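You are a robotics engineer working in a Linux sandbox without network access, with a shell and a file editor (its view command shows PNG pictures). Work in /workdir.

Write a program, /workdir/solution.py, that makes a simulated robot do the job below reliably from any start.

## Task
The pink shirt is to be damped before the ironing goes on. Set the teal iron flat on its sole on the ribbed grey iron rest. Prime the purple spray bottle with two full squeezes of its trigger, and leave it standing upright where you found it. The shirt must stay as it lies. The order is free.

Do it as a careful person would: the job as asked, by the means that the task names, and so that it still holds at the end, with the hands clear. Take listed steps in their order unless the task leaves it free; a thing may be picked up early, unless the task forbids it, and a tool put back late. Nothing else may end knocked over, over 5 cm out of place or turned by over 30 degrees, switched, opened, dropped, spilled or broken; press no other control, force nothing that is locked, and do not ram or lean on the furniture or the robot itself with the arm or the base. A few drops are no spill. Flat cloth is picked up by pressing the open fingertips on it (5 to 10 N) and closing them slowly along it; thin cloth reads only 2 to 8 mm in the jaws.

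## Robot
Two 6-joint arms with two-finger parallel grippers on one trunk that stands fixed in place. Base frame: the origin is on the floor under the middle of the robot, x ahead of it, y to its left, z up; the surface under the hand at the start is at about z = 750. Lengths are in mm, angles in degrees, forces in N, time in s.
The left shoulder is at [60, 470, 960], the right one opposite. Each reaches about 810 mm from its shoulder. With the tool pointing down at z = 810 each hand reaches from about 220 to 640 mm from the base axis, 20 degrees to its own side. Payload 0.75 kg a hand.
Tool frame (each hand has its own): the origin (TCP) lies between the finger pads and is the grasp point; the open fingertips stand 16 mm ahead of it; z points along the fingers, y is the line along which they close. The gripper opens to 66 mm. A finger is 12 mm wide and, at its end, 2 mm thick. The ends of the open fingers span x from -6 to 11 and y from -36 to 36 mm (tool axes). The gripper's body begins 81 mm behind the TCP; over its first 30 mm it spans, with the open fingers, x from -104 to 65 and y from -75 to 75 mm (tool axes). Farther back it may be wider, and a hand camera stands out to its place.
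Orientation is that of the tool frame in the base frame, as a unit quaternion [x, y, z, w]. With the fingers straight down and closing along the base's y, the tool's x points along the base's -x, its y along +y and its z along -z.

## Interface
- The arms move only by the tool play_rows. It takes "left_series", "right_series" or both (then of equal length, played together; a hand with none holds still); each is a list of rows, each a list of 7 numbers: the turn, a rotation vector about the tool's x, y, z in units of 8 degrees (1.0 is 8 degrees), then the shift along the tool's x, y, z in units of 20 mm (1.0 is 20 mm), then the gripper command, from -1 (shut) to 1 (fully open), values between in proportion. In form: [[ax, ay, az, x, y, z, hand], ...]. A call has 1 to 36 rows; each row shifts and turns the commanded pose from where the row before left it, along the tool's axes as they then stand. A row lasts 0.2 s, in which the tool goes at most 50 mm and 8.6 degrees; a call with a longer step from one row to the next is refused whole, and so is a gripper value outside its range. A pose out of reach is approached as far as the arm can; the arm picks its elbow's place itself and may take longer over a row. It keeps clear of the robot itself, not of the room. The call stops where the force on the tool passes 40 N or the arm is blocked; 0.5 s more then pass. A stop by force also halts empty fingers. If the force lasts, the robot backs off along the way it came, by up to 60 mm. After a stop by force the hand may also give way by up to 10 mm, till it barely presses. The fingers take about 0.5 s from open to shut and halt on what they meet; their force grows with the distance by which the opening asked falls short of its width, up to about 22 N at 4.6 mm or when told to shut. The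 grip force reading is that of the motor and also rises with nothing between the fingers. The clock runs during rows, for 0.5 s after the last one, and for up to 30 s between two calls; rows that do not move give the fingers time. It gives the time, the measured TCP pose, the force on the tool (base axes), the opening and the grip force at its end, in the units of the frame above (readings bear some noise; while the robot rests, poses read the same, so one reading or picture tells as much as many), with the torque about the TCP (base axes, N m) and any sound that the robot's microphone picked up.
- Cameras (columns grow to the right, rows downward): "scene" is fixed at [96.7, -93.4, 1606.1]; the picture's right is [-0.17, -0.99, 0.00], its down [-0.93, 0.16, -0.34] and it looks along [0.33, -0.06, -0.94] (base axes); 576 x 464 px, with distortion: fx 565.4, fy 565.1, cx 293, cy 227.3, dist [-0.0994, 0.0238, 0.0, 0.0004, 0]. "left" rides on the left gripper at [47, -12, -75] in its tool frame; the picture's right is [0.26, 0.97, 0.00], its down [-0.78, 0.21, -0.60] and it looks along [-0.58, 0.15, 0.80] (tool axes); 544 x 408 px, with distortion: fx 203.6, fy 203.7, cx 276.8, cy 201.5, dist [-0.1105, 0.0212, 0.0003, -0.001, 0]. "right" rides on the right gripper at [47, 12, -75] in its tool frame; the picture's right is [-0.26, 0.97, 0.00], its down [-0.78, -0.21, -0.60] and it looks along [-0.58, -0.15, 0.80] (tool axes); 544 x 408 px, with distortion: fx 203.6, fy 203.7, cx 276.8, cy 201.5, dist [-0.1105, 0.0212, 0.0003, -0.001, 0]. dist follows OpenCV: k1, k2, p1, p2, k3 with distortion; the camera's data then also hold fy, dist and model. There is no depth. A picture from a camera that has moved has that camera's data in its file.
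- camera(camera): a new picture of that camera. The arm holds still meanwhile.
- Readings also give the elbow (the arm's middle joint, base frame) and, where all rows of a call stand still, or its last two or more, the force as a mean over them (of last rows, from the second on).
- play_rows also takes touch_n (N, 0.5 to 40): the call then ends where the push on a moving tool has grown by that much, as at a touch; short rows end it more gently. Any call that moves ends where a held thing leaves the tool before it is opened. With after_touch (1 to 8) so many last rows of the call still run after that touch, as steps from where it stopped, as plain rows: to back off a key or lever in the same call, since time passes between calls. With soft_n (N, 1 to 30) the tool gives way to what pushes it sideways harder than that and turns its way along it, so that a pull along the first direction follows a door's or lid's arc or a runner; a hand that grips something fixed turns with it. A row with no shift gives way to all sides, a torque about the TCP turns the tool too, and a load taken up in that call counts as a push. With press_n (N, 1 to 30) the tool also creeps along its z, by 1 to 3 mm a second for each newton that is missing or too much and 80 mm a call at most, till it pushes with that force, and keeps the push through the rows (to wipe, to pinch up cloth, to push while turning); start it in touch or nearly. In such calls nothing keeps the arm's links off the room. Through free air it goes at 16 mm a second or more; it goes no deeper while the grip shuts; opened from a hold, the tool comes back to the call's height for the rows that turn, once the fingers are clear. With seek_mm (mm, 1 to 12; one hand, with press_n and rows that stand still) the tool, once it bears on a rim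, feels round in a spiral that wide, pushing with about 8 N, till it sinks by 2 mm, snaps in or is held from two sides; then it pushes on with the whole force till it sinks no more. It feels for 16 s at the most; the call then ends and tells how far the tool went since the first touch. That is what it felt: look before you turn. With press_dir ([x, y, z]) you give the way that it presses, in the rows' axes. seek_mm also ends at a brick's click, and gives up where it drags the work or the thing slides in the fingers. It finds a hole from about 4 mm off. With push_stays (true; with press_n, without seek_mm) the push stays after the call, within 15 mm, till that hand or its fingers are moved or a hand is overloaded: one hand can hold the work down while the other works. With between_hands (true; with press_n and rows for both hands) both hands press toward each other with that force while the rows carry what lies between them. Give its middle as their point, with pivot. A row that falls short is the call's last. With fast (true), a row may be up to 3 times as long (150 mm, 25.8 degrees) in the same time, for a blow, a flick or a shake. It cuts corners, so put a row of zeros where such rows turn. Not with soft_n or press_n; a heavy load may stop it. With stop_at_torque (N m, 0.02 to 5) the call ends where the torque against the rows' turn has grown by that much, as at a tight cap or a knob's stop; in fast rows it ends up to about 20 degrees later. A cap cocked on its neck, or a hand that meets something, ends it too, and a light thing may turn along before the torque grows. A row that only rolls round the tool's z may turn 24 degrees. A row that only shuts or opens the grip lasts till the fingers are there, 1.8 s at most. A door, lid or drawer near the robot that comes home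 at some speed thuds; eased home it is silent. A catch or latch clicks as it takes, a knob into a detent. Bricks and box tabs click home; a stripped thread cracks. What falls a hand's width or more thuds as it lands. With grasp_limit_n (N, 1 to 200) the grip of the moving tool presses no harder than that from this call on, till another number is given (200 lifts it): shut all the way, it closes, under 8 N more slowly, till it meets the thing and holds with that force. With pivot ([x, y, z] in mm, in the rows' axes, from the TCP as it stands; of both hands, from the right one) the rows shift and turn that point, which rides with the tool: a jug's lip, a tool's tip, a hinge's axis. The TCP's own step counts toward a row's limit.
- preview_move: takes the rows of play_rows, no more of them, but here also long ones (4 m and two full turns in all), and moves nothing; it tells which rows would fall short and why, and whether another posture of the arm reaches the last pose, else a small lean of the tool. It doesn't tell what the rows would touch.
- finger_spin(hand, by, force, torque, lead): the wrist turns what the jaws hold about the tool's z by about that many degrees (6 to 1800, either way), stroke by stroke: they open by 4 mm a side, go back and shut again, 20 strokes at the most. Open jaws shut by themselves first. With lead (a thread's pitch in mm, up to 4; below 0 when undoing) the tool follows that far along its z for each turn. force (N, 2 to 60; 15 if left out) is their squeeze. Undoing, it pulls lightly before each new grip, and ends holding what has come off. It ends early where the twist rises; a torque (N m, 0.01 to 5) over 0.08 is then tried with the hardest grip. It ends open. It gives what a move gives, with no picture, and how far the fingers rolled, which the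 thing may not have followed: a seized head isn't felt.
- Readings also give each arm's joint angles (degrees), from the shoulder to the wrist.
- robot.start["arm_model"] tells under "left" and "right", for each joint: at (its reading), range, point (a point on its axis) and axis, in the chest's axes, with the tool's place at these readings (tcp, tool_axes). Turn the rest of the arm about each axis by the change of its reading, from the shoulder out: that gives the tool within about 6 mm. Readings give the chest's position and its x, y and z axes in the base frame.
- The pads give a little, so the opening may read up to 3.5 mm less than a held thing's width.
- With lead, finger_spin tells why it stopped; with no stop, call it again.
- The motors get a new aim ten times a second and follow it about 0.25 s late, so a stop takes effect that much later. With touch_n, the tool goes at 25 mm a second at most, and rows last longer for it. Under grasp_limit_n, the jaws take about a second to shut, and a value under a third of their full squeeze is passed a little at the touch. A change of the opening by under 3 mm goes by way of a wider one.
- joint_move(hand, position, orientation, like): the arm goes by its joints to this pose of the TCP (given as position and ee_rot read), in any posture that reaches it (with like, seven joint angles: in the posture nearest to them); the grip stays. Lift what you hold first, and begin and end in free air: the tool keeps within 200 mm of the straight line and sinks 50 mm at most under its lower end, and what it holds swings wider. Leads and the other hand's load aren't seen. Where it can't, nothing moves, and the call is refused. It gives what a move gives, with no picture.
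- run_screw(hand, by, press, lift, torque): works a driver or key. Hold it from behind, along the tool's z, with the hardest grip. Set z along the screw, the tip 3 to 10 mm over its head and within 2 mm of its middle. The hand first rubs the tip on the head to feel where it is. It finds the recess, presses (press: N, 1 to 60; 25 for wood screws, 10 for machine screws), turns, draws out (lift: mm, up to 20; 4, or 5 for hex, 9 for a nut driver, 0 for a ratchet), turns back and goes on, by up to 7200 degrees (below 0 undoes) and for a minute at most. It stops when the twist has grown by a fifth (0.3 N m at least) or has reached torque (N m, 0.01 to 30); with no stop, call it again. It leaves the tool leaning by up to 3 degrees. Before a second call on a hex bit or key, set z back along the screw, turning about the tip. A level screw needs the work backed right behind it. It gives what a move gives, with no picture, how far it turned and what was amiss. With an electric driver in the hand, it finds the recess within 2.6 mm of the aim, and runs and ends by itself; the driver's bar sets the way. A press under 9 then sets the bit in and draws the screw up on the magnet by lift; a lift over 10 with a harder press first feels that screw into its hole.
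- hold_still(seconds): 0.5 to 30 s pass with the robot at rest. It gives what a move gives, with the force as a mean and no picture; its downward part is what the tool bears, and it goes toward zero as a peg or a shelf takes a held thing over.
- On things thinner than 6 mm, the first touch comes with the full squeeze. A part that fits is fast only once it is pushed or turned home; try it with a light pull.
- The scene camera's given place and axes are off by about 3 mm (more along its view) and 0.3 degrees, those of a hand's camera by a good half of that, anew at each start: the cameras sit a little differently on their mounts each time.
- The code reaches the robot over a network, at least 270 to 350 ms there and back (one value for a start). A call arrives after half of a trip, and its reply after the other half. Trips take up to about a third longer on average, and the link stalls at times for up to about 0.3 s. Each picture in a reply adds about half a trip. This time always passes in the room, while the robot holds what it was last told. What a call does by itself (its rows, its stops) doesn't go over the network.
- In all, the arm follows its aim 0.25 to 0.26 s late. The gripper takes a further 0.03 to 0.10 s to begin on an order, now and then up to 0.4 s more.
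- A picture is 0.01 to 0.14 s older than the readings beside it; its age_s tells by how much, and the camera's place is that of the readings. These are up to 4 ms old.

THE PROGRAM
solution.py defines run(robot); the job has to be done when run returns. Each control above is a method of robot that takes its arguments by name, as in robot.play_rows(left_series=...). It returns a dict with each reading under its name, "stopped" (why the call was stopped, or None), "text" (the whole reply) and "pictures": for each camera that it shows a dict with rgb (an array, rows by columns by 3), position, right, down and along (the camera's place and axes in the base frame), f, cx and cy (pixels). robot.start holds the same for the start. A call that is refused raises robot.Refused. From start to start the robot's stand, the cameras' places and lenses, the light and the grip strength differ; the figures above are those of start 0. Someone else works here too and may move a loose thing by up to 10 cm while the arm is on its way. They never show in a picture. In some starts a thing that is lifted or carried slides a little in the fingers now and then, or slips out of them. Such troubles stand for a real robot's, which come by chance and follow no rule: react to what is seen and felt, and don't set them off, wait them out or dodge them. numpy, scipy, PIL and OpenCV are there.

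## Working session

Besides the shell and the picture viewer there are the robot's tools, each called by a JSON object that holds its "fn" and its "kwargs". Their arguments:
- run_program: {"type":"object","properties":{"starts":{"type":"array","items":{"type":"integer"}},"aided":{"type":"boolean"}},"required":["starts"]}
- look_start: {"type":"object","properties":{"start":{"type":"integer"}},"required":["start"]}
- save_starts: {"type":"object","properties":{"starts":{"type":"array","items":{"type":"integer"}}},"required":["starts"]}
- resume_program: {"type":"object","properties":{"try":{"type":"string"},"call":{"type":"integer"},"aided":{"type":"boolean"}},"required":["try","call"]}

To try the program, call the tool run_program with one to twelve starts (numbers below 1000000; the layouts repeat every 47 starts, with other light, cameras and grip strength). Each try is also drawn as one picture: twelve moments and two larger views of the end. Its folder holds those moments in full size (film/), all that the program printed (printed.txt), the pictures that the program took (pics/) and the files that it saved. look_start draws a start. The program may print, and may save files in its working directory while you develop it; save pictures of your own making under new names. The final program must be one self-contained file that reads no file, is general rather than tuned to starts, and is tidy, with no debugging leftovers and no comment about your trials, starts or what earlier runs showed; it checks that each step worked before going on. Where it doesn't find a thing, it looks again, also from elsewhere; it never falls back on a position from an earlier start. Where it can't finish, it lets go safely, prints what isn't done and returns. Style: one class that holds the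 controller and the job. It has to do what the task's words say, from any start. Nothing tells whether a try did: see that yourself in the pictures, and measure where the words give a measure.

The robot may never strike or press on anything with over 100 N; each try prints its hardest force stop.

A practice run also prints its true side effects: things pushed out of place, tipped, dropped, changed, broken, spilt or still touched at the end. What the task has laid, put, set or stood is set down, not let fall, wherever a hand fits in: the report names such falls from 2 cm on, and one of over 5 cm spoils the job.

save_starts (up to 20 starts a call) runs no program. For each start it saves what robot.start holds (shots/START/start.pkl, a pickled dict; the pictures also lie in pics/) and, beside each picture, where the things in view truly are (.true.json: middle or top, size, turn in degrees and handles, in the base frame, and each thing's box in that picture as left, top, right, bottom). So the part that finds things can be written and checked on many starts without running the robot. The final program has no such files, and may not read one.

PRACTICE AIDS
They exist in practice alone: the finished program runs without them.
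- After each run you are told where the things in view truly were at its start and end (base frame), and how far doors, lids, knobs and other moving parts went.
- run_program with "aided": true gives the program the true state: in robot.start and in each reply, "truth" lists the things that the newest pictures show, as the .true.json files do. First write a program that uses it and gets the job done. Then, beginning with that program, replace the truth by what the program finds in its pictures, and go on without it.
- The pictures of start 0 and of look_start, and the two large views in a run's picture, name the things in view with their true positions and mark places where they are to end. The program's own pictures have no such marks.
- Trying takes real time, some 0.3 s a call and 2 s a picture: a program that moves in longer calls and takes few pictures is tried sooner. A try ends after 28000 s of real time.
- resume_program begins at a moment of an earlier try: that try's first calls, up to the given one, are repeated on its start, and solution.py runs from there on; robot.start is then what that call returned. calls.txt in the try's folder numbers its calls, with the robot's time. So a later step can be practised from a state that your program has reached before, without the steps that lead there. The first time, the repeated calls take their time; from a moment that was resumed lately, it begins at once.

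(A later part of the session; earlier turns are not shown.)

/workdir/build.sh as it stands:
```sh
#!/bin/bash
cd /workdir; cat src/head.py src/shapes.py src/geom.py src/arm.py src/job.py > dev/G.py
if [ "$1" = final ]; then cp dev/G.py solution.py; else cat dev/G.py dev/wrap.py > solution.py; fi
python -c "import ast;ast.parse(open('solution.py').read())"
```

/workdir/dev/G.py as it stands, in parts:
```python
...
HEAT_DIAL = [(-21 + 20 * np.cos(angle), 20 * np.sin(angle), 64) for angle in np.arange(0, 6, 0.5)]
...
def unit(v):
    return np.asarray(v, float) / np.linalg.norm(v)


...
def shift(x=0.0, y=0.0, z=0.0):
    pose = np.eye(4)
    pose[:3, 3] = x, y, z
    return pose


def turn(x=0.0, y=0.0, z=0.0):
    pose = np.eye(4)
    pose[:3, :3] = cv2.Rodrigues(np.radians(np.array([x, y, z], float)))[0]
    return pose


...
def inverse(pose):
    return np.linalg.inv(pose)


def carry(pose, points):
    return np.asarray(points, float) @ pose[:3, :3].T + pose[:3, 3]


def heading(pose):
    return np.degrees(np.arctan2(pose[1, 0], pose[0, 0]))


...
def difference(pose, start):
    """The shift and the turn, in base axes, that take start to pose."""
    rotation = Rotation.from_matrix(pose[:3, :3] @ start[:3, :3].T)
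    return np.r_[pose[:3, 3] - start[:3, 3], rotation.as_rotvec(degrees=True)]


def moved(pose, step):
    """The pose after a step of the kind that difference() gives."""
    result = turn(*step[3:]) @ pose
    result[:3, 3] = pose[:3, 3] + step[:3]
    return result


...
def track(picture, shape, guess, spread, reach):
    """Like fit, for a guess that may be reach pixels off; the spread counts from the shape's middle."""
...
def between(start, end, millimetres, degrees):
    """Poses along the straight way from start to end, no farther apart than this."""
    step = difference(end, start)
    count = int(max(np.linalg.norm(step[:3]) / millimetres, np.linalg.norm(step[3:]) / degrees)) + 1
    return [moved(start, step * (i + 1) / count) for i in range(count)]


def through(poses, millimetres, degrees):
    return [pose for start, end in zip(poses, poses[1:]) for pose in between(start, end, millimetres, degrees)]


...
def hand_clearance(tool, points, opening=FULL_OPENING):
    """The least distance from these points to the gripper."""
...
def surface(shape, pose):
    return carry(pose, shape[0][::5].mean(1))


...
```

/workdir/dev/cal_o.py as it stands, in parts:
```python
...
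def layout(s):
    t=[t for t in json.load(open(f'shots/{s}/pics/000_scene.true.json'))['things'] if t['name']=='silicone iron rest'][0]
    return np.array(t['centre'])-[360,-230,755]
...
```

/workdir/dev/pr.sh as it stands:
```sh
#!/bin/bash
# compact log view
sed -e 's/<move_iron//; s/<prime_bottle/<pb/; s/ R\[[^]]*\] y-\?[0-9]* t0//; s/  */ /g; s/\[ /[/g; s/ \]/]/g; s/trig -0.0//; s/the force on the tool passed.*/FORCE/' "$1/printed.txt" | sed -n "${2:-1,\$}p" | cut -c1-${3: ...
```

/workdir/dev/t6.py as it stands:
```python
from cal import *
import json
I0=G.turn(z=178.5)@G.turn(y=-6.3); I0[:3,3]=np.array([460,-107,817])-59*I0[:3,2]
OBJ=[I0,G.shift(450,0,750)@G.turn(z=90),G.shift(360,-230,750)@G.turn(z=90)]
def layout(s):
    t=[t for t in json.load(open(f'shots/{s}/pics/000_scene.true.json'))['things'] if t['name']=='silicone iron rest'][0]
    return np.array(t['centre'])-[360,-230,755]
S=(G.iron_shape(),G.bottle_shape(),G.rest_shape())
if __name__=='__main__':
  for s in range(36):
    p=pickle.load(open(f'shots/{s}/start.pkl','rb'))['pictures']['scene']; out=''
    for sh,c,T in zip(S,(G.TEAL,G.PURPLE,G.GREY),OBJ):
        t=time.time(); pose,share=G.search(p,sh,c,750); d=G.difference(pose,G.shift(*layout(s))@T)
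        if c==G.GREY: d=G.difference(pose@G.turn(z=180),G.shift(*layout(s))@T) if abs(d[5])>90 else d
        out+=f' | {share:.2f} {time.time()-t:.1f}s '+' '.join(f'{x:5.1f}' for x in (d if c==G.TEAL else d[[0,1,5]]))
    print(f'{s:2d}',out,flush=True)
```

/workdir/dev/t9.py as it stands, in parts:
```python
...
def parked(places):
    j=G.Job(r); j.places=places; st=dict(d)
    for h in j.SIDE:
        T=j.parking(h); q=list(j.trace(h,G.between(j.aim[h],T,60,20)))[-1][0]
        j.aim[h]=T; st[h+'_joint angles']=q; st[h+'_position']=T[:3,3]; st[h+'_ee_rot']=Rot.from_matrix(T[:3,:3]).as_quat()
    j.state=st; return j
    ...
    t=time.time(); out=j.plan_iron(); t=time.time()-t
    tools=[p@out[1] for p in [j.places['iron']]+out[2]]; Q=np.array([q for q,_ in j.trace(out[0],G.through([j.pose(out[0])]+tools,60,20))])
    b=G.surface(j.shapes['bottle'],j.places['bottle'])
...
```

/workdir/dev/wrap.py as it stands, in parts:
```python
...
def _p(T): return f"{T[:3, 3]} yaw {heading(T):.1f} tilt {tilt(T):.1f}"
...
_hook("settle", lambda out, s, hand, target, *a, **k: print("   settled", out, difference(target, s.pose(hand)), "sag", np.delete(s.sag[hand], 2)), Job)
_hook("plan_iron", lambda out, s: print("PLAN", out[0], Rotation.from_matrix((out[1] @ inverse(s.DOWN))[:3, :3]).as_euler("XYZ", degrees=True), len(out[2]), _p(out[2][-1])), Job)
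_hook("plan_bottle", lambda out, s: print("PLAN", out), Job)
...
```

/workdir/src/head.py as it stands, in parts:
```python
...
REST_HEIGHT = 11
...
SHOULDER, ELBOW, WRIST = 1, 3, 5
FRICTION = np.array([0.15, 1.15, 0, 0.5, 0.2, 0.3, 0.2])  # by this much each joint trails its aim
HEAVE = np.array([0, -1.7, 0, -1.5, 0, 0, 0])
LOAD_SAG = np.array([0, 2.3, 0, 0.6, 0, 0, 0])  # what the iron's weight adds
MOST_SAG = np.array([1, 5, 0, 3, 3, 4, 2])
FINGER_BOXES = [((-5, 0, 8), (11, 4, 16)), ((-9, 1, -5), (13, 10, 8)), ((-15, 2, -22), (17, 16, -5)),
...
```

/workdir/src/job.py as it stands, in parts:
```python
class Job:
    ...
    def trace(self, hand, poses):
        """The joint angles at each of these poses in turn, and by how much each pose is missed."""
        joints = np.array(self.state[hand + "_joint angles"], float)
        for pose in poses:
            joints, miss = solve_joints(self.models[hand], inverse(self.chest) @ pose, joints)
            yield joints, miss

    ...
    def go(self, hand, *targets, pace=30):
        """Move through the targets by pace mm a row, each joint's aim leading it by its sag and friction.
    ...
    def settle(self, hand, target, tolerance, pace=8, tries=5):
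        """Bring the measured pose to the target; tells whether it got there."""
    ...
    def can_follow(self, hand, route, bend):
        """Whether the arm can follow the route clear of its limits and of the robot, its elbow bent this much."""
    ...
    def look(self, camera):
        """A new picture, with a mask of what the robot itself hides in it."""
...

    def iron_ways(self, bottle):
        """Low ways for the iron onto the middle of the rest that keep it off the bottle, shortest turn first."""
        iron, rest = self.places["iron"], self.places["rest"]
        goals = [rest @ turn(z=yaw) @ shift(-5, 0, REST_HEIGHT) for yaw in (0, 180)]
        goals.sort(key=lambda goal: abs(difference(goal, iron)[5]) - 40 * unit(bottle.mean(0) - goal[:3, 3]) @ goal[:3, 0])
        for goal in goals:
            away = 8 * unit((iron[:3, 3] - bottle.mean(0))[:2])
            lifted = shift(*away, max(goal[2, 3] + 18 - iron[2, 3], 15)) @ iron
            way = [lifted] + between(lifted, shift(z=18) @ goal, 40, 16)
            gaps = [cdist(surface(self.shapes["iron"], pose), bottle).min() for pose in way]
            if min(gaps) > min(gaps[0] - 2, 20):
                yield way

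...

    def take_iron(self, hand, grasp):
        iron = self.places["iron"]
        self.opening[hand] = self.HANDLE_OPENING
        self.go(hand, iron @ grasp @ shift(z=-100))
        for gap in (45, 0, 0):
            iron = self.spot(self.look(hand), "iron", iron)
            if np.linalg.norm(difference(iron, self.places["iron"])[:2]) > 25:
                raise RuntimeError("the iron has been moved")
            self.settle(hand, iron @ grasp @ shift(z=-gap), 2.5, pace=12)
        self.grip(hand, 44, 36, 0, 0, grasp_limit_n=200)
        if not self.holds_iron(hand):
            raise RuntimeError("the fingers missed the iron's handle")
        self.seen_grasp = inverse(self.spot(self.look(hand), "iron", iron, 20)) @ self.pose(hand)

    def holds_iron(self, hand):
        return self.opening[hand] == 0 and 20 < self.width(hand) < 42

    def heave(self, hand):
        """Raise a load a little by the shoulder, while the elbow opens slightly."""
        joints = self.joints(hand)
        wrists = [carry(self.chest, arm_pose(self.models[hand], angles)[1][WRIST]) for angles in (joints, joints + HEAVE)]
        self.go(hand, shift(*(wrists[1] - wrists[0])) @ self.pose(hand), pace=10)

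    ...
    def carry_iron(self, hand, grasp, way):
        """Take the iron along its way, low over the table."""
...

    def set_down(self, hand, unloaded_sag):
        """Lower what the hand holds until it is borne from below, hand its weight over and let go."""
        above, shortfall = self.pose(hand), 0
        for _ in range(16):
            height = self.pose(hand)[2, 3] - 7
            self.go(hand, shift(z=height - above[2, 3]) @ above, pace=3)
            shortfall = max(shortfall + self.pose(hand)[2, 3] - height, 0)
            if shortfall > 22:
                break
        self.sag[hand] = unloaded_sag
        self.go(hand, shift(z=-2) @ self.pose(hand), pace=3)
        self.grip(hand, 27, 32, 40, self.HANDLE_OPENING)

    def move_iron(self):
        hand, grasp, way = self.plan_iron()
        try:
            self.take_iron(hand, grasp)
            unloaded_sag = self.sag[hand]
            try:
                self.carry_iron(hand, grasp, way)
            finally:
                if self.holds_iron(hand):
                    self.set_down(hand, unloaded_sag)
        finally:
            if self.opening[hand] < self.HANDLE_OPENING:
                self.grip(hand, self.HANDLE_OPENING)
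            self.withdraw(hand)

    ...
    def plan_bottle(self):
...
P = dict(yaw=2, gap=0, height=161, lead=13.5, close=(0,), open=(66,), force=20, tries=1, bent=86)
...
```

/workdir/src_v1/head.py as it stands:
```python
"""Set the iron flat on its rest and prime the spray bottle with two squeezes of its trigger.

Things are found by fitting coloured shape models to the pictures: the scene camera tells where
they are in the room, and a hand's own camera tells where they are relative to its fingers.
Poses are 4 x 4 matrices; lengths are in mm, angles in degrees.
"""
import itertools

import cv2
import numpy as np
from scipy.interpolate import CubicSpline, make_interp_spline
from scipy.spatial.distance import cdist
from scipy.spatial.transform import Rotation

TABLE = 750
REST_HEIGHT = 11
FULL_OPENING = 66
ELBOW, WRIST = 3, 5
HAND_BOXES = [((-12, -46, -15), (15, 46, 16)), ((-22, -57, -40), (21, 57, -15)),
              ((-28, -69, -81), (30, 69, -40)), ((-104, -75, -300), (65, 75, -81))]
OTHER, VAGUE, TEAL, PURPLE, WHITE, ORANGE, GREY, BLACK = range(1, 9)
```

```bash
cd /workdir; for r in 012_start0 012_start1; do echo == $r; dev/pr.sh runs/$r 1,400 400 | sed 's/B\[.*t0//' | grep -E "lift|carry|Setback|settled|PLAN|grasp change" | cut -c1-190 | sed -n 6,62p; done
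```

```text
== 012_start0
 settled True [-2.1 -0.8 0.2 -0.2 0.3 0.] sag [-0.2 -1.2 0.7 0.3 -0.3 -0.5]
PIC 4 scene carry_iron I[460, -107, 817] y179 t6 z745  
 . 29.2 settle<carry_iron r n6 [476. -119.5 878.9] F [16 8 -1] w 33.3 21.9 [32.5 38.1 70.5 23.2 66.2 29.4] I[458, -115, 817] y178 t6 z745   
 . 30.9 settle<carry_iron r n4 [475.9 -116.6 879.8] F [12 8 -5] w 33.1 22.3 [32.7 37.9 70.7 23.8 65.5 29.4] I[458, -113, 817] y178 t6 z745   
 . 32.5 settle<carry_iron r n4 [475. -116.1 883.6] F [18 10 -7] w 32.9 22.0 [32.8 37.6 70.6 23.5 65.9 29.8] I[456, -114, 820] y178 t8 z744   
 settled True [1.1 0.7 3.6 0.4 -0.4 0.1] sag [0.1 -2.6 0.4 0.7 -0.3 -0.5]
 . 34.6 settle<carry_iron r n6 [456.8 -138.2 888.8] F [-1 0 -12] w 32.9 22.0 [33.2 28.3 85.8 21.8 54.2 41.4] I[436, -131, 826] y167 t12 z740   
 settled True [1.5 -0.8 -1.3 -0. 0.1 -0.6] sag [-0. -2.4 0.3 0.6 -0.4 -0.2]
 . 36.9 settle<carry_iron r n7 [438.5 -162.8 890.8] F [10 6 -8] w 32.9 22.1 [34.1 20.6 98. 17.7 44.6 57.3] I[419, -150, 828] y154 t15 z738   
 settled True [1.1 0.8 -2.9 -0.3 0.3 -0.4] sag [0. -2. -0.1 0.4 -0.4 0.3]
 . 39.0 settle<carry_iron r n7 [422.9 -179.8 903.9] F [-12 -7 -3] w 0.2 17.1 [35.9 13.6 106.5 10.6 37.9 76.7] I[414, -157, 823] y147 t10 z742   ['stopped in row 7 (right hand): the held thin
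Setback: stopped in row 7 (right hand): the held thing left the tool; the commanded pose is now the measured one
 settled True [0.7 -2.7 3.1 1.3 -0.2 0.1] sag [1. -0.3 -0.3 -1. 0.1 1.5]
 settled True [1.8 -1.6 -1.2 -0.8 1. 0.1] sag [0.4 -0.2 0.1 -0.7 -0.1 0.2]
PLAN right [-5. 0. 180.] 5 [355.7 -236.9 779.] yaw 89.8 tilt 0.0
 settled True [-0.5 0. 2.2 0.2 0.1 0.] sag [0.2 -1.1 0.4 -0.1 -0.2 -0.]
 settled True [-1.9 -0.4 -1.8 -0.1 0.2 -0.] sag [0.2 -1.2 1.1 -0.2 -0.6 0.1]
 settled True [-0. -1.1 -1.5 -0. 0.1 -0.] sag [0.1 -1.2 1.2 -0.2 -0.7 -0.]
PIC 9 scene carry_iron I[414, -157, 822] y147 t9 z743  
 . 70.5 settle<carry_iron r n5 [423.1 -170.3 876.5] F [8 5 -9] w 32.8 22.1 [35.3 30.8 81.6 10.6 71.6 66.9] I[409, -168, 828] y147 t11 z745   
 . 72.3 settle<carry_iron r n5 [423.6 -168.8 883.6] F [6 3 -10] w 32.8 21.9 [35.4 30.3 81. 10.4 72.3 67.4] I[410, -166, 835] y147 t11 z752   
 . 74.0 settle<carry_iron r n4 [425.3 -167.1 888.4] F [8 5 -10] w 32.8 21.2 [35.4 29.7 81. 10.7 71.9 67.2] I[412, -163, 840] y147 t11 z757   
 settled True [-0.9 0.3 0.3 -0.1 0.1 0.] sag [0.3 -2.6 0.8 0.2 -0.5 0.2]
 . 76.1 settle<carry_iron r n6 [407. -186.4 890.2] F [15 10 -8] w 32.8 22.1 [35.6 22.6 92.2 9.1 64.1 81.] I[398, -180, 841] y133 t8 z764   
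 settled True [1. -1.3 -0.5 -0.2 0.1 -0.3] sag [0.2 -2.5 0.7 0.1 -0.3 0.3]
 . 78.1 settle<carry_iron r n6 [389.5 -207.1 892.2] F [4 3 -11] w 32.8 22.6 [36.1 16.3 101.7 6.3 57.9 97.] I[384, -199, 843] y119 t6 z771   
 settled True [1.4 -0. -1.7 -0.2 0.1 0.3] sag [0.1 -2.1 0.4 -0. -0.2 0.1]
 . 80.2 settle<carry_iron r n6 [373.9 -224.2 893.9] F [11 7 -8] w 32.7 22.7 [37.3 11.2 108.9 2. 53.4 114.2] I[375, -214, 843] y105 t8 z766   
 settled True [-0.6 -0.6 -2.8 -0.1 0.4 -0.1] sag [0.1 -1.9 0.5 0.1 -0.3 0.1]
 . 82.3 settle<carry_iron r n6 [355.3 -242. 893.8] F [2 0 -12] w 32.7 21.8 [38.9 6.6 115.5 -3. 50.7 132.8] I[362, -232, 844] y92 t10 z763   
 settled True [0.5 1.2 -2.3 -0.2 -0. -0.2] sag [0.2 -1.5 0.4 -0.1 -0.5 0.5]
PIC 10 scene carry_iron I[362, -232, 844] y92 t10 z763  
 . 85.0 settle<carry_iron r n6 [355.9 -238. 895.5] F [-5 -4 -11] w 32.7 22.0 [41. 11.4 108.1 -6.1 61.5 136.9] I[361, -228, 847] y91 t10 z766   
 settled True [0.9 0.4 -0.4 -0.2 0.1 0.1] sag [0.2 -1.2 0.1 -0.2 -0.2 0.5]
PIC 11 scene carry_iron I[361, -228, 847] y91 t10 z766  
 . 87.7 settle<carry_iron r n6 [348.8 -249.9 895.4] F [4 4 -8] w 32.7 21.5 [40.6 6.3 115.6 -7.4 53.8 134.8] I[356, -237, 847] y95 t14 z758   
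 . 89.4 settle<carry_iron r n4 [347.8 -251.6 894.2] F [2 2 -11] w 32.7 21.7 [40.5 6.2 115.9 -7.4 53.8 134.9] I[355, -239, 846] y95 t14 z758   
 settled True [0.2 -0.3 0.5 -0. -0.1 0.2] sag [0.1 -1.5 0.4 -0.3 -0.4 0.4]
PIC 12 scene carry_iron I[355, -239, 846] y95 t14 z758  
 . 91.7 settle<carry_iron r n4 [350.7 -249.2 894.2] F [2 -1 -10] w 32.7 22.2 [41.5 7. 115. -9.7 54.4 136.5] I[359, -238, 846] y96 t13 z759   
 settled True [-0.1 0.7 0.2 0.2 -0.1 0.1] sag [0.1 -1.5 0.5 -0.2 -0.5 0.3]
PIC 13 right carry_iron I[359, -238, 846] y96 t13 z759  
 settled True [1. -2.7 3.3 1.4 -0.2 0.1] sag [1. -0.3 -0.3 -1. 0.1 1.5]
 settled True [1.4 -0.9 3.3 -0.5 -0.7 0.3] sag [0.2 -0.6 0.3 -0.6 -0.2 0.1]
PLAN ('left', 1, 0)
 settled True [0.7 1. 1.2 0.1 0.2 0.4] sag [0.1 -0.3 -0.5 0.3 0.2 -0.2]
 settled True [1.2 0.9 0.9 0. -0.3 0.1] sag [-0. -0.3 -0.5 0.1 0.3 -0.2]
 settled True [0.4 0.5 -0.3 -0.1 -0.6 0.3] sag [-0. -0.3 -0.5 0.1 0.3 -0.2]
 settled True [-0.9 -0.7 -0.7 0.1 -0.1 -0.1] sag [0.1 -0.1 -0.5 -0. 0.4 -0.1]
 settled True [-0.4 -1.1 -0.5 0.1 -1.1 -0.3] sag [0.1 -0.1 -0.5 -0. 0.4 -0.1]
 settled True [0.3 -0.3 1.1 0.2 -0.1 -0.] sag [0. -0.7 -0.3 -0.2 0.2 -0.2]
 settled True [-0. 0.6 1.7 -0.1 -0.2 0.1] sag [0. -0.5 0.1 -0.3 0.2 -0.]
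 settled True [0.8 -0.6 1.7 -0.4 -0.1 0.2] sag [-0. -0.5 -0.3 -0.2 0.3 -0.1]
Setback: the trigger did not go home
== 012_start1
 settled True [-0.4 1.2 1.1 0.4 -1.2 -1.] sag [-0.1 -0.7 -0.2 0.1 -0.3 -0.]
PIC 4 scene carry_iron I[561, -8, 817] y178 t6 z745  
 . 42.0 settle<carry_iron r n6 [572.8 -22.5 862.9] F [-3 0 -8] w 32.5 33.1 [40.4 49.2 59.8 5. 30.1 -124.7] I[557, -17, 817] y177 t6 z745   
 . 43.9 settle<carry_iron r n5 [575.2 -23.3 866.8] F [16 14 -12] w 32.5 32.9 [40.3 49.2 59.1 4.2 30.8 -124.2] I[560, -18, 821] y177 t6 z750   
 . 45.4 settle<carry_iron r n5 [573.7 -24.8 863.] F [-7 -5 -3] w 32.5 32.8 [40.3 49.2 59.4 4.1 31.1 -124.2] I[558, -20, 817] y177 t6 z745   ['stopped in row 4 (right hand): FORCE
Setback: stopped in row 4 (right hand): FORCE
 settled True [1.2 -3.2 0.8 1. 0.3 0.] sag [1. 0.3 -0.4 -0.9 0.2 1.2]
 settled True [8.8 2. -1.5 -1.9 1.3 -0.2] sag [1. 1.2 -1.7 -1.4 1.4 1.8]
PLAN right [-35. 45. 180.] 7 [463. -118.5 779.] yaw -90.0 tilt 0.0
 settled True [0.7 -0.5 0.8 -0.1 -0.1 -0.1] sag [-0. -0.4 -0.1 1.7 0.6 -1.9]
 settled True [0.9 -0.8 0.9 -0.1 -0.1 -0.4] sag [0.1 -0.1 0.1 0.9 0.5 -0.8]
 settled True [1. 0.1 -0.2 -0.1 -0.5 0.4] sag [0. -0.1 0.2 0.4 0.1 -0.8]
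PIC 9 scene carry_iron I[562, -18, 817] y177 t6 z745  
 . 97.0 settle<carry_iron r n6 [572.7 -33.5 863.] F [-5 -4 -7] w 32.7 33.1 [43.4 46.4 67.9 -27.4 22.3 88.2] I[558, -26, 817] y176 t6 z745   
 . 98.9 settle<carry_iron r n5 [577.6 -36.5 867.4] F [12 12 -10] w 32.7 32.8 [43.1 46.4 67.2 -28. 22.9 88.] I[563, -30, 821] y176 t5 z751   
 . 100.7 settle<carry_iron r n5 [575.5 -35. 866.8] F [21 21 -16] w 32.7 32.9 [43.2 46.3 67.3 -27.6 23.1 88.] I[561, -28, 821] y175 t6 z750   
 . 102.2 settle<carry_iron r n5 [575.2 -36.9 863.6] F [-5 -5 -4] w 32.7 33.0 [43.2 46.5 67.4 -28. 23.5 88.6] I[560, -30, 818] y175 t6 z745   ['stopped in row 4 (right hand): FORCE
Setback: stopped in row 4 (right hand): FORCE
 settled True [1.1 -3.3 1. 1. 0.2 0.] sag [1. 0.3 -0.4 -0.9 0.2 1.2]
 settled True [3.8 -4. -0.9 -3.1 1.5 -2.1] sag [1. 0.7 -0.5 -0.9 0.9 1.4]
PLAN right [-40. 30. -0.] 7 [463. -128.6 779.] yaw 90.0 tilt 0.0
 settled True [0.6 0.1 1.7 -0.2 -0.3 -0.1] sag [0.1 -0.3 -0. -1.3 0.2 1.8]
 settled True [-1.7 0.6 -2. -0. 0.1 0.4] sag [0.1 0.2 0. -0.7 -0. 1.3]
 settled True [-2.2 0.9 -2.3 0.1 -0.6 -0.1] sag [0.1 0.2 0. -0.7 -0. 1.3]
PIC 14 scene carry_iron I[562, -29, 817] y176 t6 z745  
 . 149.3 settle<carry_iron r n6 [576.3 -44.3 867.1] F [9 8 -5] w 32.3 32.7 [36.9 46.3 65.2 18.9 28.1 -135.6] I[558, -36, 817] y174 t6 z745   
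 . 151.2 settle<carry_iron r n5 [579. -47.6 867.1] F [24 16 -10] w 32.3 32.9 [36.6 46.2 65.3 18.9 28. -136.1] I[561, -39, 817] y174 t6 z745   
 . 153.1 settle<carry_iron r n5 [579.6 -47.4 867.8] F [25 18 -17] w 32.3 33.3 [36.6 46.2 65.3 18.4 27.7 -135.4] I[562, -39, 818] y174 t5 z747   
 . 154.9 settle<carry_iron r n5 [577.1 -47.3 867.2] F [-11 -8 -2] w 32.3 33.5 [36.6 46.1 65.2 18.5 28.6 -135.5] I[559, -39, 818] y174 t6 z745   ['stopped in row 5 (right hand): FORCE
Setback: stopped in row 5 (right hand): FORCE
```

```bash
cd /workdir; sed -n 1,400p runs/005_start6/printed.txt | cut -c1-230 | sed 's/  */ /g' | sed -n 14,60p
```

```text
 shut linen spray trigger [-1.0, 0.0, 0.0] [450.0, 35.0, 953.0] -0.0
 shut heat dial [0.11, 0.0, 0.99] [474.0, -109.0, 813.0] 0.0
 shut linen spray [450.0, 8.0, 862.0] -90.0 0 [750.0, 975.0] None
 right t 21.7 cmd [ 481. -109.5 863.9] err [-1.4 -0.7 -7. ] rot [-0.3 0.6 -0.5] F [-7.9, -5.3, -5.6] M [0.43, -0.28, -0.3] w 30.3 29.4 q [36.1, 34.0, 0.0, 82.7, 18.0, 45.0, 27.3] None []
 lift0 iron [459.0, -111.0, 817.0] -179.0 6 [746.0, 888.0] [[491.0, -111.0, 859.0]]
 lift0 silicone iron rest [360.0, -230.0, 755.0] -90.0 0 [750.0, 761.0] None
 lift0 linen spray trigger [-1.0, 0.0, 0.0] [450.0, 35.0, 953.0] -0.0
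 lift0 heat dial [0.1, 0.0, 1.0] [474.0, -111.0, 813.0] 0.0
 lift0 linen spray [450.0, 8.0, 862.0] -90.0 0 [750.0, 975.0] None
 right t 23.6 cmd [ 481. -109.5 873.9] err [ -3.8 -2.7 -16.5] rot [-1.1 1.3 -0.2] F [-7.6, -5.6, -9.6] M [0.36, -0.3, -0.25] w 30.3 29.2 q [36.1, 34.0, 0.0, 82.3, 17.4, 46.6, 27.7] None []
 lift1 iron [457.0, -114.0, 817.0] -179.0 6 [746.0, 888.0] [[489.0, -113.0, 859.0]]
 lift1 silicone iron rest [360.0, -230.0, 755.0] -90.0 0 [750.0, 761.0] None
 lift1 linen spray trigger [-1.0, 0.0, 0.0] [450.0, 35.0, 953.0] -0.0
 lift1 heat dial [0.1, 0.01, 1.0] [472.0, -113.0, 813.0] -0.0
 lift1 linen spray [450.0, 8.0, 862.0] -90.0 0 [750.0, 975.0] None
 right t 25.5 cmd [ 481. -109.5 883.9] err [ -6. -4.9 -25.7] rot [-1.9 2.2 0.1] F [-5.9, -4.2, -14.7] M [0.31, -0.32, -0.19] w 30.3 29.6 q [36.1, 34.0, 0.0, 81.8, 16.8, 48.2, 28.0] None []
 lift2 iron [455.0, -116.0, 819.0] -178.0 6 [745.0, 892.0] [[487.0, -115.0, 860.0]]
 lift2 silicone iron rest [360.0, -230.0, 755.0] -90.0 0 [750.0, 761.0] None
 lift2 linen spray trigger [-1.0, 0.0, 0.0] [450.0, 35.0, 953.0] -0.0
 lift2 heat dial [0.11, 0.02, 0.99] [469.0, -116.0, 815.0] 0.0
 lift2 linen spray [450.0, 8.0, 862.0] -90.0 0 [750.0, 975.0] None
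 right t 27.5 cmd [ 481. -109.5 893.9] err [ -6.9 -5.5 -33. ] rot [-2.4 2.8 0.2] F [-0.9, -1.6, -16.5] M [0.32, -0.28, -0.14] w 30.1 29.4 q [36.1, 34.0, 0.0, 81.2, 16.4, 49.6, 28.5] None []
 lift3 iron [453.0, -118.0, 821.0] -178.0 7 [747.0, 896.0] [[486.0, -115.0, 863.0]]
 lift3 silicone iron rest [360.0, -230.0, 755.0] -90.0 0 [750.0, 761.0] None
 lift3 linen spray trigger [-1.0, 0.0, 0.0] [450.0, 35.0, 953.0] -0.0
 lift3 heat dial [0.12, 0.03, 0.99] [468.0, -117.0, 817.0] 0.0
 lift3 linen spray [450.0, 8.0, 862.0] -90.0 0 [750.0, 975.0] None
 right t 29.4 cmd [ 481. -109.5 903.9] err [ -6.7 -5.4 -37.2] rot [-2.7 3. 0.1] F [2.0, 0.4, -19.4] M [0.32, -0.33, -0.16] w 30.1 29.0 q [36.1, 33.7, 0.0, 80.4, 16.0, 51.0, 29.2] None []
 lift4 iron [453.0, -118.0, 827.0] -178.0 7 [752.0, 903.0] [[487.0, -115.0, 868.0]]
 lift4 silicone iron rest [360.0, -230.0, 755.0] -90.0 0 [750.0, 761.0] None
 lift4 linen spray trigger [-1.0, 0.0, 0.0] [450.0, 35.0, 953.0] -0.0
 lift4 linen spray [450.0, 8.0, 862.0] -90.0 0 [750.0, 975.0] None
still right t 34.2 cmd [ 481. -109.5 903.9] err [ -5.8 -4.4 -34.1] rot [-2.5 2.8 0.1] F [5.9, 3.4, -17.3] M [0.27, -0.24, -0.12] w 30.1 28.9 q [36.1, 33.5, 0.0, 80.1, 16.0, 51.1, 29.3] None []
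 held iron [454.0, -117.0, 830.0] -178.0 7 [755.0, 905.0] [[487.0, -115.0, 871.0]]
 held silicone iron rest [360.0, -230.0, 755.0] -90.0 0 [750.0, 761.0] None
 held linen spray trigger [-1.0, 0.0, 0.0] [450.0, 35.0, 953.0] -0.0
 held linen spray [450.0, 8.0, 862.0] -90.0 0 [750.0, 975.0] None
 right t 37.5 cmd [ 445.1 -202.8 903.9] err [ -5.3 -0.3 -23.4] rot [-1.6 2.6 0.4] F [18.2, 10.0, -11.9] M [-0.17, 0.34, 0.22] w 30.1 28.7 q [28.6, 19.2, 0.0, 102.4, 21.5, 45.3, 16.5] None []
 m1 iron [419.0, -205.0, 840.0] -178.0 7 [767.0, 914.0] [[452.0, -204.0, 882.0]]
 m1 silicone iron rest [360.0, -230.0, 755.0] -90.0 0 [750.0, 761.0] None
 m1 linen spray trigger [-1.0, 0.0, 0.0] [450.0, 35.0, 953.0] -0.0
 m1 heat dial [0.12, 0.01, 0.99] [433.0, -205.0, 836.0] 0.0
 m1 linen spray [450.0, 8.0, 862.0] -90.0 0 [750.0, 975.0] None
 right t 41.3 cmd [ 397.3 -265. 903.9] err [ -2.8 -1.6 -14.7] rot [-1. 2.3 -0.1] F [14.4, 8.2, -12.5] M [-0.06, 0.3, -0.06] w 30.2 28.7 q [32.9, 3.9, 0.0, 122.9, -5.9, 32.4, 83.7] None []
 m2 iron [381.0, -261.0, 845.0] 137.0 6 [775.0, 916.0] [[406.0, -278.0, 889.0]]
 m2 silicone iron rest [360.0, -230.0, 755.0] -90.0 0 [750.0, 761.0] None
 m2 linen spray trigger [-1.0, 0.0, 0.0] [450.0, 35.0, 953.0] -0.0
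```

```bash
cd /workdir; python - <<'E'
s=open('src/job.py').read()
old=s[s.index("    def iron_ways(self, bottle):"):s.index("    def take_iron(")]
new='''    def iron_way(self, hand, grasp, goal):
        """The iron's poses: those it slides through until the arm can bear it, and those it is carried through."""
        iron = self.places["iron"]
        shoulder = carry(self.chest, self.models[hand]["point"][SHOULDER])
        slid = [iron]
        for pose in between(iron, shift(*goal[:3, 3]) @ turn(z=heading(iron)), 10, 90):
            if np.linalg.norm((carry(slid[-1] @ grasp, WRIST_CENTRE) - shoulder)[:2]) > BEARING_REACH:
                slid.append(pose)
        lifted = shift(z=max(goal[2, 3] + 18 - slid[-1][2, 3], 15)) @ slid[-1]
        return slid, [lifted] + between(lifted, shift(z=18) @ goal, 40, 16)

    def plan_iron(self):
        """A hand, its grasp on the handle and the iron's way to the rest."""
        iron, rest = self.places["iron"], self.places["rest"]
        bottle = surface(self.shapes["bottle"], self.places["bottle"])
        goals = [rest @ turn(z=yaw) @ shift(-5, 0, REST_HEIGHT) for yaw in (0, 180)]
        goals.sort(key=lambda goal: abs(difference(goal, iron)[5]) - 40 * unit(bottle.mean(0) - goal[:3, 3]) @ goal[:3, 0])
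        body = self.shapes["iron"][0].mean(1)
        body = np.r_[body[body[:, 2] < 60], HEAT_DIAL]
        grasps = [shift(-19, 0, 103) @ turn(x=roll) @ turn(y=pitch) @ turn(z=flip + 180) @ self.DOWN @ shift(z=-2)
                  for roll, pitch, flip in itertools.product(range(-40, 41, 5), range(-45, 46, 5), (0, 180))]
        grasps = [grasp for grasp in grasps if hand_clearance(grasp, body, self.HANDLE_OPENING) > 7]
        grasps.sort(key=lambda grasp: grasp[2, 2] - 0.02 * grasp[0, 0])
        hands = sorted(self.SIDE, key=lambda hand: -self.SIDE[hand] * rest[1, 3])
        for (bend, margin), goal, hand in itertools.product(((62, 22), (56, 18), (48, 10)), goals, hands):
            for grasp in grasps:
                slid, carried = self.iron_way(hand, grasp, goal)
                tools = [pose @ grasp for pose in [iron, slid[-1]] + carried]
                route = [tools[0] @ shift(z=-100), *tools, shift(z=-18) @ tools[-1] @ shift(z=-50)]
                if (all(hand_clearance(tool, bottle, self.HANDLE_OPENING) > margin
                        for tool in tools + through([self.pose(hand)] + route, 60, 30))
                        and self.can_follow(hand, route, bend)):
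                    gaps = [cdist(surface(self.shapes["iron"], pose), bottle).min() for pose in slid + carried]
                    if min(gaps) > min(gaps[0] - 2, 20):
                        return hand, grasp, slid, carried
        raise RuntimeError("found no way to carry the iron to its rest")

'''
s=s.replace(old,new)
old=s[s.index("    def heave(self, hand):"):s.index("    def set_down(")]
new='''    def carry_iron(self, hand, grasp, slid, carried):
        """Take the iron along its way, low over the table."""
        iron = self.places["iron"]
        offset = shift(*difference(self.pose(hand), iron @ grasp)[:3])
        held = inverse(offset @ iron) @ self.pose(hand)
        self.look("scene")
        sag = self.sag[hand]
        self.go(hand, offset @ slid[-1] @ held, pace=P["slide"])
        self.sag[hand] = sag - LOAD_SAG
        for pose in carried:
            self.settle(hand, offset @ pose @ held, 5, pace=10, tries=3)
            if not self.holds_iron(hand):
                raise RuntimeError("the iron slipped out of the fingers")
            seen, _ = track(self.look(hand), self.shapes["iron"], self.pose(hand) @ inverse(self.seen_grasp), (5, 5, 5, 4, 4, 4), 20)
            print("      grasp change", difference(inverse(seen) @ self.pose(hand), self.seen_grasp))
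        self.settle(hand, offset @ carried[-1] @ held, 2.5, tries=3)

'''
s=s.replace(old,new)
s=s.replace("hand, grasp, way = self.plan_iron()","hand, grasp, slid, carried = self.plan_iron()").replace("self.carry_iron(hand, grasp, way)","self.carry_iron(hand, grasp, slid, carried)")
s=s.replace("bent=86","slide=6")
open('src/job.py','w').write(s)
h=open('src/head.py').read()
h=h.replace("HEAVE = np.array([0, -1.7, 0, -1.5, 0, 0, 0])\nLOAD_SAG = np.array([0, 2.3, 0, 0.6, 0, 0, 0])","LOAD_SAG = np.array([0, 1.5, 0, 0.4, 0, 0, 0])")
h=h.replace("MOST_SAG = np.array([1, 5, 0, 3, 3, 4, 2])","MOST_SAG = np.array([1, 3.2, 0, 2, 3, 4, 2])\nWRIST_CENTRE = (0, 0, -200)\nBEARING_REACH = 405  # with its wrist farther out than this, the shoulder cannot raise the iron")
open('src/head.py','w').write(h)
w=open('dev/wrap.py').read()
w=w.replace("len(out[2]), _p(out[2][-1]))","len(out[2]), len(out[3]), _p(out[3][-1]))")
open('dev/wrap.py','w').write(w)
t=open('dev/t9.py').read()
t=t[:t.index("    tools=[p@out[1]")]+'''    tools=[p@out[1] for p in [j.places['iron'],out[2][-1]]+out[3]]; Q=np.array([q for q,_ in j.trace(out[0],G.through([j.pose(out[0]),tools[0]],60,20)+tools[1:])])[-len(tools):]
    b=G.surface(j.shapes['bottle'],j.places['bottle'])
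    print(layout(s),out[0],Rot.from_matrix((out[1]@G.inverse(j.DOWN))[:3,:3]).as_euler('XYZ',degrees=True),len(out[2]),round(G.heading(out[3][-1])),'t',round(t,1),'clear',round(min(G.hand_clearance(t,b,56) for t in tools)))
    print('   sh',Q[:,1].round(),'el',Q[:,3].round(),'wr',Q[:,5].round())
    j.places['iron']=G.shift(z=-18)@out[3][-1]; print('    ',j.plan_bottle())
'''
open('dev/t9.py','w').write(t)
E
./build.sh; python dev/t9.py
```

```text
[0. 0. 0.] right [-20.   5. 180.] 12 90 t 0.4 clear 25
   sh [39. 19. 17. 13. 10.  8.  6.  6.  6.] el [ 71. 107. 106. 111. 116. 119. 121. 122. 121.] wr [60. 43. 46. 40. 35. 34. 35. 39. 45.]
     ('left', 1, 0)Traceback (most recent call last):
  File "/workdir/dev/t9.py", line 15, in <module>
    t=time.time(); out=j.plan_iron(); t=time.time()-t
                       ~~~~~~~~~~~^^
  File "/workdir/dev/G.py", line 676, in plan_iron
    raise RuntimeError("found no way to carry the iron to its rest")
RuntimeError: found no way to carry the iron to its rest
```

```bash
cd /workdir; cat > dev/t12.py <<'E'
from t9 import *
import itertools
for lay in map(int,sys.argv[1].split(',')):
  L=G.shift(*layout(lay)); j=parked(dict(zip(('iron','bottle','rest'),[L@T for T in OBJ])))
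  iron=j.places['iron']; b=G.surface(j.shapes['bottle'],j.places['bottle'])
  body=j.shapes['iron'][0].mean(1); body=np.r_[body[body[:,2]<60],G.HEAT_DIAL]
  goal=j.places['rest']@G.shift(-5,0,11); step=G.difference(goal,iron)
  for p in (1,1.5,2,3):
    way=[G.moved(iron,step*[t,t,t,t,t,t**p]) for t in np.linspace(0,1,11)]
    res=[]
    for roll,pitch,flip in itertools.product(range(-45,1,5),range(0,51,5),(0,180)):
        g=G.shift(-19,0,103)@G.turn(x=roll)@G.turn(y=pitch)@G.turn(z=flip+180)@j.DOWN@G.shift(z=-2)
        if G.hand_clearance(g,body,54)<7: continue
        tools=[q@g for q in way]
        c=min(G.hand_clearance(t,b,54) for t in tools)
        if c<15: continue
        Q=np.array([q for q,_ in j.trace('right',G.through([j.pose('right'),tools[0]],60,20)+tools[1:])])[-11:]
        if np.abs(Q[:,5]).min()<12 or np.abs(Q[:,6]).max()>167: continue
        rw=np.array([np.linalg.norm(G.carry(t,(0,0,-200))[:2]-[60,-470]) for t in tools])
        res.append((Q[:,3].min(),roll,pitch,flip,c,Q,rw))
    res.sort(key=lambda r:-r[0]); print('layout',layout(lay),'p',p)
    for r in res[:2]: print('  ',r[1:4],'clear %.0f'%r[4],'el',r[5][:,3].round(),'wr min',np.abs(r[5][:,5]).min().round(),'rw',r[6].round())
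E
python dev/t12.py 1,2,5,0
```

```text
layout [100. 100.   0.] p 1
   (-45, 35, 180) clear 39 el [63. 71. 76. 80. 82. 83. 83. 81. 79. 77. 74.] wr min 13.0 rw [544. 525. 509. 499. 492. 490. 491. 495. 501. 508. 516.]
   (-40, 40, 180) clear 34 el [62. 69. 73. 75. 77. 77. 75. 74. 71. 69. 66.] wr min 18.0 rw [546. 530. 519. 512. 509. 509. 512. 517. 524. 531. 538.]
layout [100. 100.   0.] p 1.5
   (-40, 40, 180) clear 34 el [62. 69. 74. 79. 82. 83. 83. 81. 78. 72. 66.] wr min 16.0 rw [546. 530. 515. 502. 493. 488. 489. 495. 506. 521. 538.]
   (-40, 45, 180) clear 34 el [64. 70. 75. 79. 81. 82. 81. 78. 73. 67. 60.] wr min 16.0 rw [541. 526. 513. 502. 496. 494. 498. 507. 519. 535. 553.]
layout [100. 100.   0.] p 2
   (-40, 40, 180) clear 34 el [62. 69. 75. 80. 84. 87. 88. 87. 83. 76. 66.] wr min 14.0 rw [546. 530. 514. 499. 487. 478. 474. 479. 491. 512. 538.]
   (-40, 45, 180) clear 34 el [64. 71. 76. 81. 84. 86. 86. 84. 79. 71. 60.] wr min 14.0 rw [541. 526. 511. 497. 487. 481. 481. 488. 503. 526. 553.]
layout [100. 100.   0.] p 3
   (-40, 45, 180) clear 34 el [64. 71. 76. 81. 86. 90. 92. 91. 87. 77. 60.] wr min 12.0 rw [541. 526. 510. 495. 481. 469. 462. 463. 478. 508. 553.]
   (-35, 40, 180) clear 31 el [58. 65. 71. 77. 82. 86. 89. 89. 86. 78. 63.] wr min 17.0 rw [554. 538. 523. 507. 492. 479. 470. 469. 479. 504. 544.]
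layout [100.  50.   0.] p 1
   (-40, 40, 180) clear 34 el [75. 81. 85. 87. 89. 89. 88. 87. 85. 83. 81.] wr min 12.0 rw [514. 497. 484. 476. 472. 471. 473. 477. 483. 490. 497.]
   (-35, 45, 180) clear 30 el [74. 79. 82. 83. 84. 83. 82. 80. 78. 76. 74.] wr min 15.0 rw [515. 503. 494. 489. 488. 489. 493. 499. 505. 512. 518.]
layout [100.  50.   0.] p 1.5
   (-35, 45, 180) clear 30 el [74. 80. 84. 87. 90. 90. 90. 87. 84. 79. 74.] wr min 14.0 rw [515. 500. 487. 476. 469. 466. 469. 476. 487. 502. 518.]
   (-35, 40, 180) clear 31 el [72. 78. 83. 87. 90. 91. 91. 90. 87. 83. 79.] wr min 16.0 rw [521. 505. 490. 477. 467. 462. 462. 466. 476. 488. 504.]
layout [100.  50.   0.] p 2
   (-35, 45, 180) clear 30 el [74. 80. 85. 89. 92. 94. 94. 93. 89. 82. 74.] wr min 13.0 rw [515. 500. 485. 471. 460. 453. 452. 458. 472. 493. 518.]
   (-35, 40, 180) clear 31 el [72. 78. 83. 88. 91. 94. 95. 95. 92. 86. 79.] wr min 14.0 rw [521. 506. 490. 475. 462. 452. 448. 451. 462. 480. 504.]
layout [100.  50.   0.] p 3
   (-30, 45, 0) clear 26 el [71. 77. 82. 87. 91. 94. 96. 96. 93. 84. 71.] wr min 17.0 rw [523. 507. 492. 477. 463. 451. 445. 446. 458. 485. 525.]
   (-30, 45, 180) clear 26 el [71. 77. 82. 87. 91. 94. 96. 96. 93. 84. 71.] wr min 17.0 rw [523. 507. 492. 477. 463. 451. 445. 446. 458. 485. 525.]
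layout [ 50. 100.   0.] p 1
   (-40, 40, 180) clear 34 el [76. 81. 84. 86. 86. 86. 85. 83. 81. 78. 76.] wr min 13.0 rw [510. 496. 486. 481. 479. 481. 484. 490. 497. 504. 511.]
   (-40, 35, 180) clear 35 el [74. 80. 84. 87. 88. 89. 88. 87. 85. 83. 81.] wr min 15.0 rw [515. 498. 485. 477. 472. 471. 473. 477. 483. 489. 496.]
layout [ 50. 100.   0.] p 1.5
   (-40, 40, 180) clear 34 el [76. 81. 86. 90. 92. 93. 92. 90. 86. 82. 76.] wr min 12.0 rw [510. 494. 480. 469. 461. 458. 460. 468. 480. 495. 511.]
   (-40, 35, 180) clear 35 el [74. 80. 85. 89. 93. 94. 94. 93. 90. 86. 81.] wr min 13.0 rw [515. 499. 483. 469. 458. 452. 451. 456. 466. 480. 496.]
layout [ 50. 100.   0.] p 2
   (-35, 40, 180) clear 31 el [73. 78. 83. 88. 91. 93. 93. 92. 88. 82. 74.] wr min 17.0 rw [518. 503. 488. 474. 463. 456. 455. 461. 474. 493. 517.]
   (-40, 30, 180) clear 37 el [ 72.  77.  83.  88.  93.  97.  99. 100.  98.  93.  86.] wr min 12.0 rw [522. 506. 488. 471. 455. 442. 433. 432. 440. 456. 480.]
layout [ 50. 100.   0.] p 3
   (-35, 40, 180) clear 31 el [73. 78. 84. 88. 93. 96. 98. 98. 95. 87. 74.] wr min 15.0 rw [518. 503. 487. 472. 458. 446. 438. 438. 451. 477. 517.]
   (-35, 35, 180) clear 32 el [71. 76. 82. 87. 91. 95. 98. 99. 97. 91. 79.] wr min 16.0 rw [524. 508. 493. 477. 461. 447. 437. 433. 441. 464. 502.]
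layout [0. 0. 0.] p 1
   (-30, 45, 180) clear 26 el [104. 107. 108. 109. 109. 108. 107. 106. 104. 103. 102.] wr min 13.0 rw [416. 406. 399. 397. 397. 400. 404. 409. 415. 421. 425.]
   (-40, 50, 180) clear 32 el [109. 112. 113. 113. 112. 111. 109. 107. 105. 103. 101.] wr min 18.0 rw [397. 388. 383. 382. 385. 390. 398. 406. 414. 422. 429.]
layout [0. 0. 0.] p 1.5
   (-30, 45, 180) clear 26 el [104. 108. 111. 113. 114. 114. 113. 111. 109. 105. 102.] wr min 13.0 rw [416. 401. 389. 380. 376. 375. 379. 387. 399. 412. 425.]
   (-40, 50, 180) clear 32 el [109. 113. 116. 117. 118. 118. 116. 113. 110. 106. 101.] wr min 18.0 rw [397. 383. 371. 363. 360. 362. 369. 380. 395. 412. 429.]
layout [0. 0. 0.] p 2
   (-30, 45, 180) clear 26 el [104. 108. 112. 115. 117. 118. 118. 116. 112. 108. 102.] wr min 13.0 rw [416. 400. 386. 374. 365. 360. 361. 369. 384. 403. 425.]
   (-40, 50, 180) clear 32 el [109. 113. 116. 119. 121. 122. 121. 118. 114. 108. 101.] wr min 18.0 rw [397. 382. 368. 356. 348. 345. 348. 360. 378. 403. 429.]
layout [0. 0. 0.] p 3
   (-30, 45, 180) clear 26 el [104. 108. 112. 115. 119. 121. 122. 122. 118. 111. 102.] wr min 13.0 rw [416. 400. 385. 370. 357. 346. 341. 344. 359. 387. 425.]
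   (-40, 50, 180) clear 32 el [109. 113. 117. 120. 123. 125. 126. 125. 121. 112. 101.] wr min 18.0 rw [397. 381. 366. 351. 338. 329. 325. 331. 350. 384. 429.]
```

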